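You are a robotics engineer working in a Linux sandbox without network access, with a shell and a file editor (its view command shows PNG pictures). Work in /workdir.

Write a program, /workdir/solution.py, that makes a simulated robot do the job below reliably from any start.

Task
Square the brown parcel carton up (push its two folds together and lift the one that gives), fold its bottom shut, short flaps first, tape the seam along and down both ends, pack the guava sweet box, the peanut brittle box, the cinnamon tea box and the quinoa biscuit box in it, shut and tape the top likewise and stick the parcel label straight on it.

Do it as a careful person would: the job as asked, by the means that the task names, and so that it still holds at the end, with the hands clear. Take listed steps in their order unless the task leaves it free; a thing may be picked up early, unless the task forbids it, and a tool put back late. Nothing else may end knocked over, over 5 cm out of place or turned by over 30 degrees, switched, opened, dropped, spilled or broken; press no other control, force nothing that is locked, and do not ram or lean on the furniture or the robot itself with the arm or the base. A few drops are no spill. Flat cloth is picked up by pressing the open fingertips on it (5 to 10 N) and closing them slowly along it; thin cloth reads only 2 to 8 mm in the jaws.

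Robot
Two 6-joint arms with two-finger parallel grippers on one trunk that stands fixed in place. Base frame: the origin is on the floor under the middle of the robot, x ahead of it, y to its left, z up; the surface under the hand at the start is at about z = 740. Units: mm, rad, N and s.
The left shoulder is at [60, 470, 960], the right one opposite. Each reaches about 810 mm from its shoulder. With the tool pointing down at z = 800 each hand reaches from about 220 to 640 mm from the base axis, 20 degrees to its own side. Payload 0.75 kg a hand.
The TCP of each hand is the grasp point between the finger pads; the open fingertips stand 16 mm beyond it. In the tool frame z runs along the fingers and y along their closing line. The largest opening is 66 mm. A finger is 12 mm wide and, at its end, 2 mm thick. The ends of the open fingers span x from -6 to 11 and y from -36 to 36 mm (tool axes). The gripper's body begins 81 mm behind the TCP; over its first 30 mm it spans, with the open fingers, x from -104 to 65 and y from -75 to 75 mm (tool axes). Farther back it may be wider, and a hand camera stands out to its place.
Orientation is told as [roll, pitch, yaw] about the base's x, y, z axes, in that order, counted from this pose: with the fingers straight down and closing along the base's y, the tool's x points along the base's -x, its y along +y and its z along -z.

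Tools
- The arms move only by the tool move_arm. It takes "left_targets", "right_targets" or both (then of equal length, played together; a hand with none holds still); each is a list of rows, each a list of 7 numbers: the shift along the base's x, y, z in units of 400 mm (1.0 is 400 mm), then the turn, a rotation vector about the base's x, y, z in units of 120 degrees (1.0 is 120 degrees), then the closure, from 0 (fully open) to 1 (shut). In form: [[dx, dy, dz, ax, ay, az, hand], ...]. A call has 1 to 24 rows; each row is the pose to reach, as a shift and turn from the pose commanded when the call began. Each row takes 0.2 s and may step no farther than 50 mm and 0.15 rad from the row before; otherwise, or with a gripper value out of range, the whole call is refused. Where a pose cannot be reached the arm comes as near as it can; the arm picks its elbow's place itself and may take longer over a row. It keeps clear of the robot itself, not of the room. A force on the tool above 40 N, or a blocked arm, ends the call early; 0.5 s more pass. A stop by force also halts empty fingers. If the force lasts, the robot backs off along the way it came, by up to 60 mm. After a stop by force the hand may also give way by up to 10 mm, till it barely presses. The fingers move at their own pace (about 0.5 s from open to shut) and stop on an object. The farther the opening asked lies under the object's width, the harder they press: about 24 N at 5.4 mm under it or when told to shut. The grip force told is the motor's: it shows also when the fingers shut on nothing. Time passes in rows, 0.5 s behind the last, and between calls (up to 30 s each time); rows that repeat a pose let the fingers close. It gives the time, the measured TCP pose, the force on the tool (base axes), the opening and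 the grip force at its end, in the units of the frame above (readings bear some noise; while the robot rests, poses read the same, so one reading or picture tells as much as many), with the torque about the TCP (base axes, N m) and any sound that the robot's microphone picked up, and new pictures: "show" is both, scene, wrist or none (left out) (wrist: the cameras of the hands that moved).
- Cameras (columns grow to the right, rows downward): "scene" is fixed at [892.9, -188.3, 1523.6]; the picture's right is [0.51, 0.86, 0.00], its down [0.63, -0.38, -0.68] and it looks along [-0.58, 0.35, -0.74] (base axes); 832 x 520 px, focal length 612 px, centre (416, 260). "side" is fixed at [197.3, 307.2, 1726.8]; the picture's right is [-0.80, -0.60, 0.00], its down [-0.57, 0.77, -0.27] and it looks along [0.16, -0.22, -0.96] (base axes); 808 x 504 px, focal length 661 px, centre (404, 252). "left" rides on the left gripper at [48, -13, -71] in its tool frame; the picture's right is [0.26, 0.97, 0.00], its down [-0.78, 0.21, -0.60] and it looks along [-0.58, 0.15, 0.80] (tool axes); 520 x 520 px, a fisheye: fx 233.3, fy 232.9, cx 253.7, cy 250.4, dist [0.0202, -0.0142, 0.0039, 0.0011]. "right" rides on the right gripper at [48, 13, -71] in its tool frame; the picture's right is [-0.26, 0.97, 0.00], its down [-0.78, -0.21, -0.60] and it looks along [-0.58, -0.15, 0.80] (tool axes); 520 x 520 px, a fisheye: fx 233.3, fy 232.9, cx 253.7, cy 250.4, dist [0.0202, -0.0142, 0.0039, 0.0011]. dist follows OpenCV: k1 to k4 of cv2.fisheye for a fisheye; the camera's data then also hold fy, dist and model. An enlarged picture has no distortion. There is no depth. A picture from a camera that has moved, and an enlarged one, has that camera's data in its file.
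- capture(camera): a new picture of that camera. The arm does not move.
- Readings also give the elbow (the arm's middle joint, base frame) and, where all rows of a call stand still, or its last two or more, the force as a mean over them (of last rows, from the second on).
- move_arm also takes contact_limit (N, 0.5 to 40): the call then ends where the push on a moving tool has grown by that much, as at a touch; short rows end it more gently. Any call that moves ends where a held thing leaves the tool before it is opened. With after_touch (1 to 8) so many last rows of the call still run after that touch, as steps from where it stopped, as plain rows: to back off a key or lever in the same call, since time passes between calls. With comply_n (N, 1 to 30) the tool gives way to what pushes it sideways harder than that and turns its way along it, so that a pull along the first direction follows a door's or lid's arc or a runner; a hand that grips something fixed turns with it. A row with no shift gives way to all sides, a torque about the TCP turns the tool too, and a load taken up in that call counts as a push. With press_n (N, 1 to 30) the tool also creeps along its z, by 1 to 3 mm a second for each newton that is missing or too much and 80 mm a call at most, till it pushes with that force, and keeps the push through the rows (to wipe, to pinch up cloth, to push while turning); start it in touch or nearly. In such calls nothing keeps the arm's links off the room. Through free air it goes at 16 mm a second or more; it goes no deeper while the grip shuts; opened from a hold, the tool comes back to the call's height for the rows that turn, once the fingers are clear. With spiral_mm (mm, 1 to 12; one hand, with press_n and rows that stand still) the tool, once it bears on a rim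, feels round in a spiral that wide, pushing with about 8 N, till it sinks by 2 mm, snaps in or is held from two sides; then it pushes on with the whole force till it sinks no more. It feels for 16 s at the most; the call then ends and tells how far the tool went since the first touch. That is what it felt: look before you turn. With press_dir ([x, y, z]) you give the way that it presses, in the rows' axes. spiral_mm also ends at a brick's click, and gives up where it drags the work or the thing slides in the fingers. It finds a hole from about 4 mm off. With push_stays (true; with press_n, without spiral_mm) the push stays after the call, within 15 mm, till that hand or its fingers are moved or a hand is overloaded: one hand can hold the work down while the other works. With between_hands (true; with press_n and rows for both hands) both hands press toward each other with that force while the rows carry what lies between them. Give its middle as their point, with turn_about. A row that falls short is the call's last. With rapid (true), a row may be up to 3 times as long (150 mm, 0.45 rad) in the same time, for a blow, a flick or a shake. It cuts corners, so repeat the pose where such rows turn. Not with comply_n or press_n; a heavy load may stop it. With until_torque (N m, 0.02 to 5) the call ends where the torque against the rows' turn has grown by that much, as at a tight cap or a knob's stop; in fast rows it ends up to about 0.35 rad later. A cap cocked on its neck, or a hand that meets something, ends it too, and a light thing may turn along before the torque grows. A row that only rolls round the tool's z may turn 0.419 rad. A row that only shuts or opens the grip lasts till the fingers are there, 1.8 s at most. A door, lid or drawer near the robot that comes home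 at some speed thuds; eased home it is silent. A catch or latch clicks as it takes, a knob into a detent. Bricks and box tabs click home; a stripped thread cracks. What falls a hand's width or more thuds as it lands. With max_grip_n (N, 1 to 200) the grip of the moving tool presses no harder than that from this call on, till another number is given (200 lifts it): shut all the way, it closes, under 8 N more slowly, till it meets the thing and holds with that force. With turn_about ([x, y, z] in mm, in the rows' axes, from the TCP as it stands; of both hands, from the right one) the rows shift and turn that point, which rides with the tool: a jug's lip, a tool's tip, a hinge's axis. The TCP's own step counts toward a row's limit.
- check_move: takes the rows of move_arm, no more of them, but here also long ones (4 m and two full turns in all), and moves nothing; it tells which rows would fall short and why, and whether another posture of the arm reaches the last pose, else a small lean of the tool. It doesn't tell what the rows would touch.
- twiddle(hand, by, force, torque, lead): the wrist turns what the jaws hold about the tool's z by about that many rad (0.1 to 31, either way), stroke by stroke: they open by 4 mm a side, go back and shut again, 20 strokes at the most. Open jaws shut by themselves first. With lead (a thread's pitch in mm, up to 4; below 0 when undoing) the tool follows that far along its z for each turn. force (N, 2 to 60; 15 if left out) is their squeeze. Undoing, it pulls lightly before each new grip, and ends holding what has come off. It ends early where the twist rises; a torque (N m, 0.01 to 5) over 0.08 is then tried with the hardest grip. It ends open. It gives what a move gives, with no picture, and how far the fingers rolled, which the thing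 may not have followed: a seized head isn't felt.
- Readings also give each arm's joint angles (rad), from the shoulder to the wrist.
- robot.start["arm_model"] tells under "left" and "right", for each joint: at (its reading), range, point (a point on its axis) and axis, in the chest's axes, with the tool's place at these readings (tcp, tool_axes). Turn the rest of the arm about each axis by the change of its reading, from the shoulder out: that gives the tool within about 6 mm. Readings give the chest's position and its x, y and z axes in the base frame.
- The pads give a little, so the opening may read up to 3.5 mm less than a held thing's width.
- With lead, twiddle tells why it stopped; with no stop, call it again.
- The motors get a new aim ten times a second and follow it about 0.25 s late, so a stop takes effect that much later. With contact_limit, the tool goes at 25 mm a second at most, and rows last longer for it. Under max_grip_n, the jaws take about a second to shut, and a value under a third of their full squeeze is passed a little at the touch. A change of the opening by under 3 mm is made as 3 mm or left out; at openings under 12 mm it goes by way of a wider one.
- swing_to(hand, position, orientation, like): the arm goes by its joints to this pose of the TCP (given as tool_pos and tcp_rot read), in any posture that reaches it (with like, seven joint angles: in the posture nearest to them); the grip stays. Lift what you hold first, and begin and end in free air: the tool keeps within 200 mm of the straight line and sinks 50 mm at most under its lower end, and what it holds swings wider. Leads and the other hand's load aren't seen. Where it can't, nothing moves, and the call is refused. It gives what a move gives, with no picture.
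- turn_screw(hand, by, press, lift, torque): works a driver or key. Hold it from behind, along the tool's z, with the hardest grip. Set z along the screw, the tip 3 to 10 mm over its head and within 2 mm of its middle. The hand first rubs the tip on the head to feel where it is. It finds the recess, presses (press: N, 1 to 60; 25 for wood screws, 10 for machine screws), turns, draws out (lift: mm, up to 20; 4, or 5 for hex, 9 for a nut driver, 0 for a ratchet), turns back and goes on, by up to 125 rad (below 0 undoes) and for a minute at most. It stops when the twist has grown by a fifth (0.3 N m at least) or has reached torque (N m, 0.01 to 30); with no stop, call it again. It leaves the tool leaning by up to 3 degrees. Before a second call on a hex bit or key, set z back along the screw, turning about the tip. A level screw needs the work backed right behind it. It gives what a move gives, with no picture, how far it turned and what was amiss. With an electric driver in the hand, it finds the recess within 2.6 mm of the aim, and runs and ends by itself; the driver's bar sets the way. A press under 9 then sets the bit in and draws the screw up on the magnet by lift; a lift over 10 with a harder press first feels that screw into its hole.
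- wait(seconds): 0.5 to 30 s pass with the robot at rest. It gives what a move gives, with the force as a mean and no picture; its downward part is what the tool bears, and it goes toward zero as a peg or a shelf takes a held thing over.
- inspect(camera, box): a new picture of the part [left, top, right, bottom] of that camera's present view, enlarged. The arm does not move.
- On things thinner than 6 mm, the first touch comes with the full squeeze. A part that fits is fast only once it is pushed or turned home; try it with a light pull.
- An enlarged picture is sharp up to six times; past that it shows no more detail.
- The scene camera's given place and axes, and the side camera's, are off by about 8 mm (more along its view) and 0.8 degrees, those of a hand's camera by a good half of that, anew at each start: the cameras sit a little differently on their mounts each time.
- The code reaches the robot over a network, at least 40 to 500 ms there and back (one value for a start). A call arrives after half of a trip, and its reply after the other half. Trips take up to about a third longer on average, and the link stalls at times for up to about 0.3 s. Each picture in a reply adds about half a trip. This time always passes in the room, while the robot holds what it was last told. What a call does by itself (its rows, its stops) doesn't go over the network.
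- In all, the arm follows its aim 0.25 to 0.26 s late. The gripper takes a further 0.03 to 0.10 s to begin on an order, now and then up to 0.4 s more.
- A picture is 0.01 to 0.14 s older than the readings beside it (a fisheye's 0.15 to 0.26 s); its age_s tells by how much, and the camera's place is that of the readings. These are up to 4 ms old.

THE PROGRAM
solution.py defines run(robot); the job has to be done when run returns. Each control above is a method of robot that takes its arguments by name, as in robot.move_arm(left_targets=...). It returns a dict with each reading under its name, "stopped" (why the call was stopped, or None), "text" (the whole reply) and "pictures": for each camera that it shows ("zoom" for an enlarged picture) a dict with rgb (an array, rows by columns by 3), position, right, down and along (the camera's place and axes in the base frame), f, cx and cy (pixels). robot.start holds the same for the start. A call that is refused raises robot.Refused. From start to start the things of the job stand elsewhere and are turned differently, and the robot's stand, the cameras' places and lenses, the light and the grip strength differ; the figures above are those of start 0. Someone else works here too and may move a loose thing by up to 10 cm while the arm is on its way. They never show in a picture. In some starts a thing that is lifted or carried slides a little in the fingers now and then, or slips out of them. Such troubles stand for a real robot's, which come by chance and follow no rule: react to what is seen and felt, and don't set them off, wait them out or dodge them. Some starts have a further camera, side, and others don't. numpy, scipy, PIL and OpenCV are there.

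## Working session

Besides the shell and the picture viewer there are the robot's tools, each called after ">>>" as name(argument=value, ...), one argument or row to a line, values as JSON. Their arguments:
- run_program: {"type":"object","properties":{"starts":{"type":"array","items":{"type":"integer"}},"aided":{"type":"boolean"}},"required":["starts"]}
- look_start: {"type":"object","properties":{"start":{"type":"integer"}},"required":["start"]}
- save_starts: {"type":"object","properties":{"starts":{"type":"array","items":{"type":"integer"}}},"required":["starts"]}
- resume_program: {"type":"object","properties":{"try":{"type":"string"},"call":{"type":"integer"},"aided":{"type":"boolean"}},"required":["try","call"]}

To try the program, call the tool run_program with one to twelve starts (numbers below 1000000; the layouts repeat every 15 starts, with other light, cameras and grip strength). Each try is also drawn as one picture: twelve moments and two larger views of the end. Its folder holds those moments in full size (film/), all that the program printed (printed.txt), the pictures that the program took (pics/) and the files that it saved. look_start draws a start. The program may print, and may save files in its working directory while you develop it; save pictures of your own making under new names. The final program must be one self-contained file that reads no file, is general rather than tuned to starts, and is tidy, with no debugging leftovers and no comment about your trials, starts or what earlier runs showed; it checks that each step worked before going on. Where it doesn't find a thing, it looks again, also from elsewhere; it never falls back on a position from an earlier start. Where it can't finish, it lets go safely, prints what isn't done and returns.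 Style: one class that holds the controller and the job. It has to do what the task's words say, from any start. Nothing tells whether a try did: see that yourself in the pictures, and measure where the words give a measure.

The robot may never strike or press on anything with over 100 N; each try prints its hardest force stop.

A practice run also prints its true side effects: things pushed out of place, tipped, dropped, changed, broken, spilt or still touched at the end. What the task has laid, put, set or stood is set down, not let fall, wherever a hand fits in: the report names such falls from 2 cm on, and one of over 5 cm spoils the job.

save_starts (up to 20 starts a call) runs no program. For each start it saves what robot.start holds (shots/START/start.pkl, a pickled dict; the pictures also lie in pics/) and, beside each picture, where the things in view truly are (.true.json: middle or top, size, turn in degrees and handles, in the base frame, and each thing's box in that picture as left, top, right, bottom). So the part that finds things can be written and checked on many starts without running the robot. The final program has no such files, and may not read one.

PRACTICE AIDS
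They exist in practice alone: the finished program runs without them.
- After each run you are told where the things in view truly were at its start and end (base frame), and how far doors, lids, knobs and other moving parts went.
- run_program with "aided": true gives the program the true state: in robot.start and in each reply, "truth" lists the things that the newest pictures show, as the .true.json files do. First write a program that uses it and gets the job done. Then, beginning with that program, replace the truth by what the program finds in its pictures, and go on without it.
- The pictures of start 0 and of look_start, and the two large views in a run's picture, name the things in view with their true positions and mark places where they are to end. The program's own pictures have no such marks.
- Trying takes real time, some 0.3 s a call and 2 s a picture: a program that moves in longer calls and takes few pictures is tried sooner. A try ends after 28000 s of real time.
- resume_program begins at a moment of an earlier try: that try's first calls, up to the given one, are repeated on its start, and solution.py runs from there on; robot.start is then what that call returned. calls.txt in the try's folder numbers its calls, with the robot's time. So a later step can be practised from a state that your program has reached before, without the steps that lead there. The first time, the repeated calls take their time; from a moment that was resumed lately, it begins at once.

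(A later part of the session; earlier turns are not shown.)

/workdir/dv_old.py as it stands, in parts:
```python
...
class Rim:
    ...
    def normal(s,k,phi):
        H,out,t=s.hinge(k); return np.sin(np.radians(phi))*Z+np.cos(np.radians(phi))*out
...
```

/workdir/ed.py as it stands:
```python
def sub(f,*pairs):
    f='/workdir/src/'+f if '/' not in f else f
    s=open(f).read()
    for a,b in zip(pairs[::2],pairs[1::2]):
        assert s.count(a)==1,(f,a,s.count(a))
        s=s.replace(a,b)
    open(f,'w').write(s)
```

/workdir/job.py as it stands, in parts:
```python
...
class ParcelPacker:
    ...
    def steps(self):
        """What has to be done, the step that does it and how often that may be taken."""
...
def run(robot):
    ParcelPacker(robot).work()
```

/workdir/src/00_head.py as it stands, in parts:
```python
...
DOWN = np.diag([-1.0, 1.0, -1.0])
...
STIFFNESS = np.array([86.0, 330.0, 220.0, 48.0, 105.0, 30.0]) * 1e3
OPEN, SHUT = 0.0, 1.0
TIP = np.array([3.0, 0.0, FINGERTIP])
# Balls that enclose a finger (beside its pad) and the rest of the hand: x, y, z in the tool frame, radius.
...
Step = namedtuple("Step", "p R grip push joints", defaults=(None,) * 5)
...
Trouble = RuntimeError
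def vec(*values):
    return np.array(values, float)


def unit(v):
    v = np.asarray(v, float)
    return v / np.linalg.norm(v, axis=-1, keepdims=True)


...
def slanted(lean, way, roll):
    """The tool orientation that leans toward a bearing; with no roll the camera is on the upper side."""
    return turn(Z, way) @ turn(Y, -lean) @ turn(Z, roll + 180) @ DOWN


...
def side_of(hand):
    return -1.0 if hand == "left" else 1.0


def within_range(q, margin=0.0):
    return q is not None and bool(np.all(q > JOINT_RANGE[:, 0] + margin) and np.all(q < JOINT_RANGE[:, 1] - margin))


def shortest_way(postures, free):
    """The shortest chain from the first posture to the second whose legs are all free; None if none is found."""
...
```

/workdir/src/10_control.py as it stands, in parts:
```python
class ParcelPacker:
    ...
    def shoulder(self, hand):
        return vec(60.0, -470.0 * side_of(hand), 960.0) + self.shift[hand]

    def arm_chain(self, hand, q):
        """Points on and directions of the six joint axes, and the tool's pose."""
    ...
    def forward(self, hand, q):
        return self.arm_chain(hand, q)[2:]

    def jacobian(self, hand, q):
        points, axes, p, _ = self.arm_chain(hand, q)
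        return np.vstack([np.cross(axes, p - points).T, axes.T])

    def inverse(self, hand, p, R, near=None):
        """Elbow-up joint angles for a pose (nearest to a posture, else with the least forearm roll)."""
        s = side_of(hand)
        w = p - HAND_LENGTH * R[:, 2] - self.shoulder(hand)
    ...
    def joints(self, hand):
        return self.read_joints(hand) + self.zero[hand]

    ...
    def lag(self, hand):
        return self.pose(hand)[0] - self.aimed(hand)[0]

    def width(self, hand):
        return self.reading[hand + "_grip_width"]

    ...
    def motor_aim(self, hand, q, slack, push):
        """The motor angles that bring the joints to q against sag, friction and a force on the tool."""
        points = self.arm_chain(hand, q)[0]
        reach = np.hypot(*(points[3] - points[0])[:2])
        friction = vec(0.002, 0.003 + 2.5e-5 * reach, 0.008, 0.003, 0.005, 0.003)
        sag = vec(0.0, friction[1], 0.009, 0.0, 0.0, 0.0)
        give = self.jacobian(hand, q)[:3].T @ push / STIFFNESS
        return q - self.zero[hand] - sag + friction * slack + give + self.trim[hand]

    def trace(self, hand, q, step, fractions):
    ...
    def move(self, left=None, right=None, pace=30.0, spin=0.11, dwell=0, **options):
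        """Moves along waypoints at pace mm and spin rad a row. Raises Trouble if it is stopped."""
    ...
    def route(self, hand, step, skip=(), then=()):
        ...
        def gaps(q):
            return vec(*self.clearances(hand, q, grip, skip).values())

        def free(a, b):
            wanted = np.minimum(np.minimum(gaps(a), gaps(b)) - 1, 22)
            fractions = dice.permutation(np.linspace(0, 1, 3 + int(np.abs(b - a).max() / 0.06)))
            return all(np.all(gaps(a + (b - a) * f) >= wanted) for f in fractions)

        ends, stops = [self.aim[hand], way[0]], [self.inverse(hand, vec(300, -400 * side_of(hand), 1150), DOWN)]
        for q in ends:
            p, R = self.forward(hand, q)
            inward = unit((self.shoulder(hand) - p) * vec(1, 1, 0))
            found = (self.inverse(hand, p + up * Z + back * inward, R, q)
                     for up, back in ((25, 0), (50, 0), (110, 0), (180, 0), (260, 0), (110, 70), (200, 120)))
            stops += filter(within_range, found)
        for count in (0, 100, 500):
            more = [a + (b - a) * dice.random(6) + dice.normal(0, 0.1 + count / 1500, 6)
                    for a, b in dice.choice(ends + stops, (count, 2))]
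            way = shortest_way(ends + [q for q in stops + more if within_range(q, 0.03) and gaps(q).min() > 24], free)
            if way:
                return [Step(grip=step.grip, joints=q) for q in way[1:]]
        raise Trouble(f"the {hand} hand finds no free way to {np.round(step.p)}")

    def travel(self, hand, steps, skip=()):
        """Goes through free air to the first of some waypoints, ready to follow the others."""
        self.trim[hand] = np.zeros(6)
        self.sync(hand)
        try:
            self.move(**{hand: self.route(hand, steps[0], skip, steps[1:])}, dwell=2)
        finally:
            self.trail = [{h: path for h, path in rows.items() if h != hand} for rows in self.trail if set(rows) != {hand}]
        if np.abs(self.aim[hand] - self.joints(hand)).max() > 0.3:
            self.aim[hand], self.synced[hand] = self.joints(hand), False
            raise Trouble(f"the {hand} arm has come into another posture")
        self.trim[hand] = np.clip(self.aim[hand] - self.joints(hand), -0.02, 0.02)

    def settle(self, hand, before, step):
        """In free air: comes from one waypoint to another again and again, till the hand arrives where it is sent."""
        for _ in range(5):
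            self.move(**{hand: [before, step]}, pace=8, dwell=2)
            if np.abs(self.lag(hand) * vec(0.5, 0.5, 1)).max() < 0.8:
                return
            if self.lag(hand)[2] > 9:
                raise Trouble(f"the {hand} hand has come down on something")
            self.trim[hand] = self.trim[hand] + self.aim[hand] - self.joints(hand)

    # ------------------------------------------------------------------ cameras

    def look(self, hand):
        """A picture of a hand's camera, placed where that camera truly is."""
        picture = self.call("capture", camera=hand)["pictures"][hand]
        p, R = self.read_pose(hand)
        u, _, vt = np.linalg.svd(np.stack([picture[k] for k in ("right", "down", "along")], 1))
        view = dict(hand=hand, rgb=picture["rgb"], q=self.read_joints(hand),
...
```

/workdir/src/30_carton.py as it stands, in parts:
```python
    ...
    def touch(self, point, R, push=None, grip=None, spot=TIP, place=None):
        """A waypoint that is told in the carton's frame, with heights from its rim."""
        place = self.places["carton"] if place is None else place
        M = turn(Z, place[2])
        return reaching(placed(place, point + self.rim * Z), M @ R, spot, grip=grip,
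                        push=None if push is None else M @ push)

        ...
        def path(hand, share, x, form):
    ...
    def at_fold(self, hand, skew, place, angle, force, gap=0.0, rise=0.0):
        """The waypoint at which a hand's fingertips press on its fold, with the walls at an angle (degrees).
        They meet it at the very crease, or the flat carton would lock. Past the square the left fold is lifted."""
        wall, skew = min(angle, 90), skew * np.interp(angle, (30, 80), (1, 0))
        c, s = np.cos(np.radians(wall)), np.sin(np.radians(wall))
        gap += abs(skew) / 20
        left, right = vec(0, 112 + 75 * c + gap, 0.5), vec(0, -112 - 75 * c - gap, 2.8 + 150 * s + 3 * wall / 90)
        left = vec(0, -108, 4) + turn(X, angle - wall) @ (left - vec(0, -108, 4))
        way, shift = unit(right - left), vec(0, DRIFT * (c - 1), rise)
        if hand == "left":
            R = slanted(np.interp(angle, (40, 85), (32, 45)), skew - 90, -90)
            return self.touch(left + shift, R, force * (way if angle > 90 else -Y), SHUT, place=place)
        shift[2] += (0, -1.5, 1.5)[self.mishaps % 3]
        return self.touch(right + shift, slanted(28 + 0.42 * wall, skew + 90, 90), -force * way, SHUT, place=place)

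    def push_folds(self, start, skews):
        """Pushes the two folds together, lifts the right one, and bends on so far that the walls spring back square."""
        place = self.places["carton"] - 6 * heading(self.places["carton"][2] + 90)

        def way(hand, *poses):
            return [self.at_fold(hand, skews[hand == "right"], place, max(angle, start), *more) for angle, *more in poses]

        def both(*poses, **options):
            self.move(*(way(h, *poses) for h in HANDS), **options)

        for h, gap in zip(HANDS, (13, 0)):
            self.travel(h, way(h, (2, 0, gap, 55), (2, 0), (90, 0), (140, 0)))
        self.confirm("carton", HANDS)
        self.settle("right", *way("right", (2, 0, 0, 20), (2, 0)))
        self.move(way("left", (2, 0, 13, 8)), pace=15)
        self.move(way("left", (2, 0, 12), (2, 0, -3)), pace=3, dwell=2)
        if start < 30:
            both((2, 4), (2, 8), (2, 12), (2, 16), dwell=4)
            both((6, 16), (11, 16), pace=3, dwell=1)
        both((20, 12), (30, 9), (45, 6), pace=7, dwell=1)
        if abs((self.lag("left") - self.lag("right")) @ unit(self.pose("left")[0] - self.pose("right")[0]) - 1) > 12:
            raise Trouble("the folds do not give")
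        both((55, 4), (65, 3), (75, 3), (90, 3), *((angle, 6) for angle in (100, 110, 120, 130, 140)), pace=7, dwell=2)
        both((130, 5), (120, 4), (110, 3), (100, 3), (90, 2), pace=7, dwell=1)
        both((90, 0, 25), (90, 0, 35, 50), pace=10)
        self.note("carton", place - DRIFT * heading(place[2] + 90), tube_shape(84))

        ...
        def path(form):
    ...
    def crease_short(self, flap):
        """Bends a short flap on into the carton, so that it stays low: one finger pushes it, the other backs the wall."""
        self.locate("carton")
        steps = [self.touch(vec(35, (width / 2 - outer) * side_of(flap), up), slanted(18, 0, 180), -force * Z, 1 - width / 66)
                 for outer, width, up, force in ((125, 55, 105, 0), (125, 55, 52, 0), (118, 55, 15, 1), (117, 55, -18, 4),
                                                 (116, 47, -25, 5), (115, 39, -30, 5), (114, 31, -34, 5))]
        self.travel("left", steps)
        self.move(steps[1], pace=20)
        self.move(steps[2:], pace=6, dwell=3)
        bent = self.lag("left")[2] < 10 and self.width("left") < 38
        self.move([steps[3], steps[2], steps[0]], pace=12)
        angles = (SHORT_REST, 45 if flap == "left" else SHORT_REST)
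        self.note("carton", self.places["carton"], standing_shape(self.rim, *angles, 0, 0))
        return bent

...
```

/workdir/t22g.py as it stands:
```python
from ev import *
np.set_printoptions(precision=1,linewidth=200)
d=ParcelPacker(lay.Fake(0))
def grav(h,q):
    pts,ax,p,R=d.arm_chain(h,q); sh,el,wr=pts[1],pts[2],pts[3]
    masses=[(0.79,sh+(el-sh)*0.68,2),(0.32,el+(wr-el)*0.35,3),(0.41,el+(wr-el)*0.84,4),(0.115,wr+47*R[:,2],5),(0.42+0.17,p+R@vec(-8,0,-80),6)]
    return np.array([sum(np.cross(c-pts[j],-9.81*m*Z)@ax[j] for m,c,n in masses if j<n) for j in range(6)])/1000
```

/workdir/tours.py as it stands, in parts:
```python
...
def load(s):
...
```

```bash
cd /workdir; python3 - <<'E'
from ed import sub
sub('00_head.py','''OPEN, SHUT = 0.0, 1.0
''','''# The arm's weight, lumped at elbow, wrist and tool; the share of it that sags each joint and that
# comes back as friction; and the joints' friction without load (N mm).
WEIGHTS = np.array([8.0, 7.7, 3.7])
SAG, DRAG, FRICTION = np.array([[0, 0.9, 0.5, 0.4, 0.4, 0], [0, 0.42, 0, 0, 0, 0], [130, 1400, 1600, 100, 450, 80]])
OPEN, SHUT = 0.0, 1.0
''')
sub('10_control.py','''        points = self.arm_chain(hand, q)[0]
        reach = np.hypot(*(points[3] - points[0])[:2])
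        friction = vec(0.002, 0.003 + 2.5e-5 * reach, 0.008, 0.003, 0.005, 0.003)
        sag = vec(0.0, friction[1], 0.009, 0.0, 0.0, 0.0)
        give = self.jacobian(hand, q)[:3].T @ push / STIFFNESS
        return q - self.zero[hand] - sag + friction * slack + give + self.trim[hand]
''','''        points, axes, p, _ = self.arm_chain(hand, q)
        weight = sum(np.cross(axes, lump - points)[:, 2] * force * (np.arange(6) < carriers)
                     for lump, force, carriers in zip((points[2], points[3], p), WEIGHTS, (2, 3, 6)))
        torque = self.jacobian(hand, q)[:3].T @ push + SAG * weight + (FRICTION + DRAG * np.abs(weight)) * slack
        return q - self.zero[hand] + torque / STIFFNESS + self.trim[hand]
''','''        def free(a, b):
            wanted = np.minimum(np.minimum(gaps(a), gaps(b)) - 1, 22)
            fractions = dice.permutation(np.linspace(0, 1, 3 + int(np.abs(b - a).max() / 0.06)))
            return all(np.all(gaps(a + (b - a) * f) >= wanted) for f in fractions)

        ends, stops = [self.aim[hand], way[0]], [self.inverse(hand, vec(300, -400 * side_of(hand), 1150), DOWN)]
        for q in ends:
            p, R = self.forward(hand, q)
            inward = unit((self.shoulder(hand) - p) * vec(1, 1, 0))
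            found = (self.inverse(hand, p + up * Z + back * inward, R, q)
                     for up, back in ((25, 0), (50, 0), (110, 0), (180, 0), (260, 0), (110, 70), (200, 120)))
            stops += filter(within_range, found)
        for count in (0, 100, 500):
            more = [a + (b - a) * dice.random(6) + dice.normal(0, 0.1 + count / 1500, 6)
                    for a, b in dice.choice(ends + stops, (count, 2))]
            way = shortest_way(ends + [q for q in stops + more if within_range(q, 0.03) and gaps(q).min() > 24], free)
            if way:
                return [Step(grip=step.grip, joints=q) for q in way[1:]]
''','''        def clear(q):
            """The room that is asked for grows with the distance from the two ends."""
            p = self.forward(hand, q)[0]
            wanted = np.min([room - 2 + widening * np.linalg.norm(p - end) for end, room in funnels], 0)
            return np.all(gaps(q) >= np.minimum(wanted, 30))

        def free(a, b):
            fractions = dice.permutation(np.linspace(0, 1, 3 + int(np.abs(b - a).max() / 0.05)))
            return all(clear(a + (b - a) * f) for f in fractions)

        ends, stops = [self.aim[hand], way[0]], [self.inverse(hand, vec(300, -400 * side_of(hand), 1150), DOWN)]
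        funnels = [(self.forward(hand, q)[0], gaps(q)) for q in ends]
        for q in ends:
            p, R = self.forward(hand, q)
            inward = unit((self.shoulder(hand) - p) * vec(1, 1, 0))
            found = (self.inverse(hand, p + up * Z + back * way, R, q) for way in (inward, -R[:, 2])
                     for up, back in ((30, 0), (0, 40), (60, 0), (110, 0), (180, 0), (260, 0), (110, 70), (200, 120)))
            stops += filter(within_range, found)
        for count, widening in ((0, 0.25), (100, 0.25), (300, 0.15), (500, 0.0)):
            more = [a + (b - a) * dice.random(6) + dice.normal(0, 0.1 + count / 1500, 6)
                    for a, b in dice.choice(ends + stops, (count, 2))]
            way = shortest_way(ends + [q for q in stops + more if within_range(q, 0.03) and clear(q)], free)
            if way:
                leg = way[-2] - way[-1]
                slowing = [way[-1] + leg * rest / np.abs(leg).max() for rest in (0.1, 0.05, 0.02) if rest < np.abs(leg).max()]
                return [Step(grip=step.grip, joints=q) for q in (*np.repeat(way[1:-1], 2, 0), *slowing, way[-1])]
''','''        self.trim[hand] = np.clip(self.aim[hand] - self.joints(hand), -0.02, 0.02)
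''','''        self.trim[hand] = np.clip(self.aim[hand] - self.joints(hand), -0.02, 0.02) * (1 if hand in self.holding else 0.4)
''','''            self.trim[hand] = self.trim[hand] + self.aim[hand] - self.joints(hand)
''','''            self.trim[hand] = self.trim[hand] + self.aim[hand] - self.joints(hand)

    def feel_table(self, hand, above, down):
        """Presses the fingertips on the table, and corrects the arm's height by where they come to rest."""
        self.move(**{hand: [above, down._replace(push=-5 * Z)]}, pace=8, dwell=3)
        if abs(self.lag(hand)[2]) < 5:
            self.shift[hand] = self.shift[hand] - self.lag(hand)[2] * Z
        self.move(**{hand: above._replace(push=0 * Z)}, pace=8)
''')
sub('30_carton.py','''        left, right = vec(0, 112 + 75 * c + gap, 0.5), vec(0, -112 - 75 * c - gap, 2.8 + 150 * s + 3 * wall / 90)''',
'''        left, right = vec(0, 112 + 75 * c + gap, 0.5), vec(0, -112 - 75 * c - gap, 3.8 + 150 * s + wall / 90)''',
'''        shift[2] += (0, -1.5, 1.5)[self.mishaps % 3]
        return self.touch(right + shift, slanted(28 + 0.42 * wall, skew + 90, 90), -force * way, SHUT, place=place)
''','''        return self.touch(right + shift, slanted(28 + 0.42 * wall, skew + 90, 90), -force * way, SHUT, place=place)
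''',
'''        self.settle("right", *way("right", (2, 0, 0, 20), (2, 0)))
''','''        self.feel_table("right", *(self.touch(vec(40, -198, z), slanted(18, skews[1] + 90, 90)) for z in (28, 0.6)))
        self.settle("right", *way("right", (2, 0, 0, 20), (2, 0)))
''','''            both((2, 4), (2, 8), (2, 12), (2, 16), dwell=4)
            both((6, 16), (11, 16), pace=3, dwell=1)
        both((20, 12), (30, 9), (45, 6), pace=7, dwell=1)
''','''            both((2, 4), (2, 8), dwell=4)
            both((5, 8), (6, 12), (6, 14), (11, 14), pace=2, dwell=1)
        both((20, 12), (30, 9), (45, 7), pace=7, dwell=1)
''','''        both((55, 4), (65, 3), (75, 3), (90, 3), *((angle, 6) for angle in (100, 110, 120, 130, 140)), pace=7, dwell=2)
''','''        both((55, 7), (65, 6), (75, 6), (90, 5), pace=7, dwell=1)
        both((100, 6), (110, 6), pace=7, dwell=1)
        both((120, 6), (130, 6), (140, 6), pace=7, dwell=2)
''','''((125, 55, 105, 0), (125, 55, 52, 0), (118, 55, 15, 1), (117, 55, -18, 4),
                                                 (116, 47, -25, 5), (115, 39, -30, 5), (114, 31, -34, 5))]
        self.travel("left", steps)
        self.move(steps[1], pace=20)
        self.move(steps[2:], pace=6, dwell=3)
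        bent = self.lag("left")[2] < 10 and self.width("left") < 38
        self.move([steps[3], steps[2], steps[0]], pace=12)
''','''((125, 55, 105, 0), (125, 55, 52, 0), (123, 55, -11, 3), (118, 55, -18, 4),
                                                 (116, 47, -25, 5), (115, 39, -30, 5), (114, 31, -34, 5))]
        self.travel("left", steps)
        self.move(steps[1], pace=20)
        self.move(steps[2], pace=7, dwell=1)
        if self.lag("left")[2] > 6:
            raise Trouble("a finger has come down on the rim")
        self.move(steps[3:], pace=6, dwell=3)
        bent = self.lag("left")[2] < 10 and self.width("left") < 38
        self.move([steps[3], steps[2], steps[0]], pace=12)
''')
E
python3 - <<'E'
import sys; sys.path.insert(0,'/workdir')
import subprocess; subprocess.run('python3 build.py',shell=True)
from ev import *
rows=pickle.load(open('fr.pkl','rb'))
from t22g import grav,d
q=vec(1.2,.9,1.0,0,.8,0); print(grav('right',q)); print((d.motor_aim('right',q,np.zeros(6),0*Z)-q)*STIFFNESS/1e3,(d.motor_aim('right',q,np.ones(6),0*Z)-q)*STIFFNESS/1e3)
E
time LAST=7 bash dryall.sh
```

```text
[ 0.   8.9  3.6 -0.   0.4 -0. ]
[ 0.  -7.9 -1.8  0.  -0.1  0. ] [ 0.1 -2.8 -0.2  0.1  0.3  0.1]
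0   24 TROUBLE the right hand cannot reach [335.  76. 783.] [('square', 956), ('push_folds', 83), ('push_folds', 1017)]
1    5 TROUBLE the right hand cannot reach [487.  77. 783.] [('square', 956), ('push_folds', 83), ('push_folds', 1017)]
4   20 TROUBLE the right hand cannot reach [335.  76. 783.] [('square', 956), ('push_folds', 83), ('push_folds', 1017)]
5   14 TROUBLE the right hand cannot reach [446.  95. 783.] [('square', 956), ('push_folds', 83), ('push_folds', 1017)]
11   14 TROUBLE the right hand cannot reach [448.  90. 783.] [('square', 956), ('push_folds', 83), ('push_folds', 1017)]
14    5 TROUBLE the right hand cannot reach [483. -10. 783.] [('square', 956), ('push_folds', 83), ('push_folds', 1017)]
 0:1 1:1 2:7 3:7 4:1 5:1 6:7 7:7 8:7 9:7 10:7 11:1 12:7 13:7 14:1
background left both 1012  min 5 in  2
guava sweet box right feel_table min 1 in  2 10
gun left push_folds 1019  min 4 in  2
gun left push_folds 1020  min 3 in  2
label right feel_table 649  min -6 in  7
label right feel_table 652  min -1 in  7
label right settle 640  min 4 in  7
shoulder left slide 986  min -4 in  7
real	0m50.977s
user	1m34.076s
sys	0m0.328s
```

```bash
cd /workdir; ls; wc -l src/*.py
```

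```text
__pycache__
ba.py
build.py
cal.pkl
dev.py
dry.py
dryall.sh
dv.py
dv_old.py
ed.py
ev.py
fitK.py
fitk.py
fitk2.py
fitm.py
fr.pkl
getcal.py
job.py
job_old.py
jt.py
kin.py
lay.py
lg.sh
matches.pkl
mont.py
pics
rect.py
rt.py
runs
shots
solution.py
sq.py
sq2.py
sq3.py
sq4.py
src
src_old
src_old2
start0
su.py
t1.py
t10.py
t11.py
t12.py
t13.py
t14.py
t15.py
t16.py
t17.py
t18.py
t19.py
t2.py
t20.py
t21.py
t22.py
t22g.py
t23.py
t3.py
t4.py
t5.py
t6.py
t7.py
t8.py
t9.py
topmap.py
tours.py
v
  292 src/00_head.py
  432 src/10_control.py
  156 src/15_sight.py
   40 src/20_survey.py
  289 src/30_carton.py
  125 src/40_tape.py
  151 src/50_pack.py
   73 src/60_run.py
 1558 total
```

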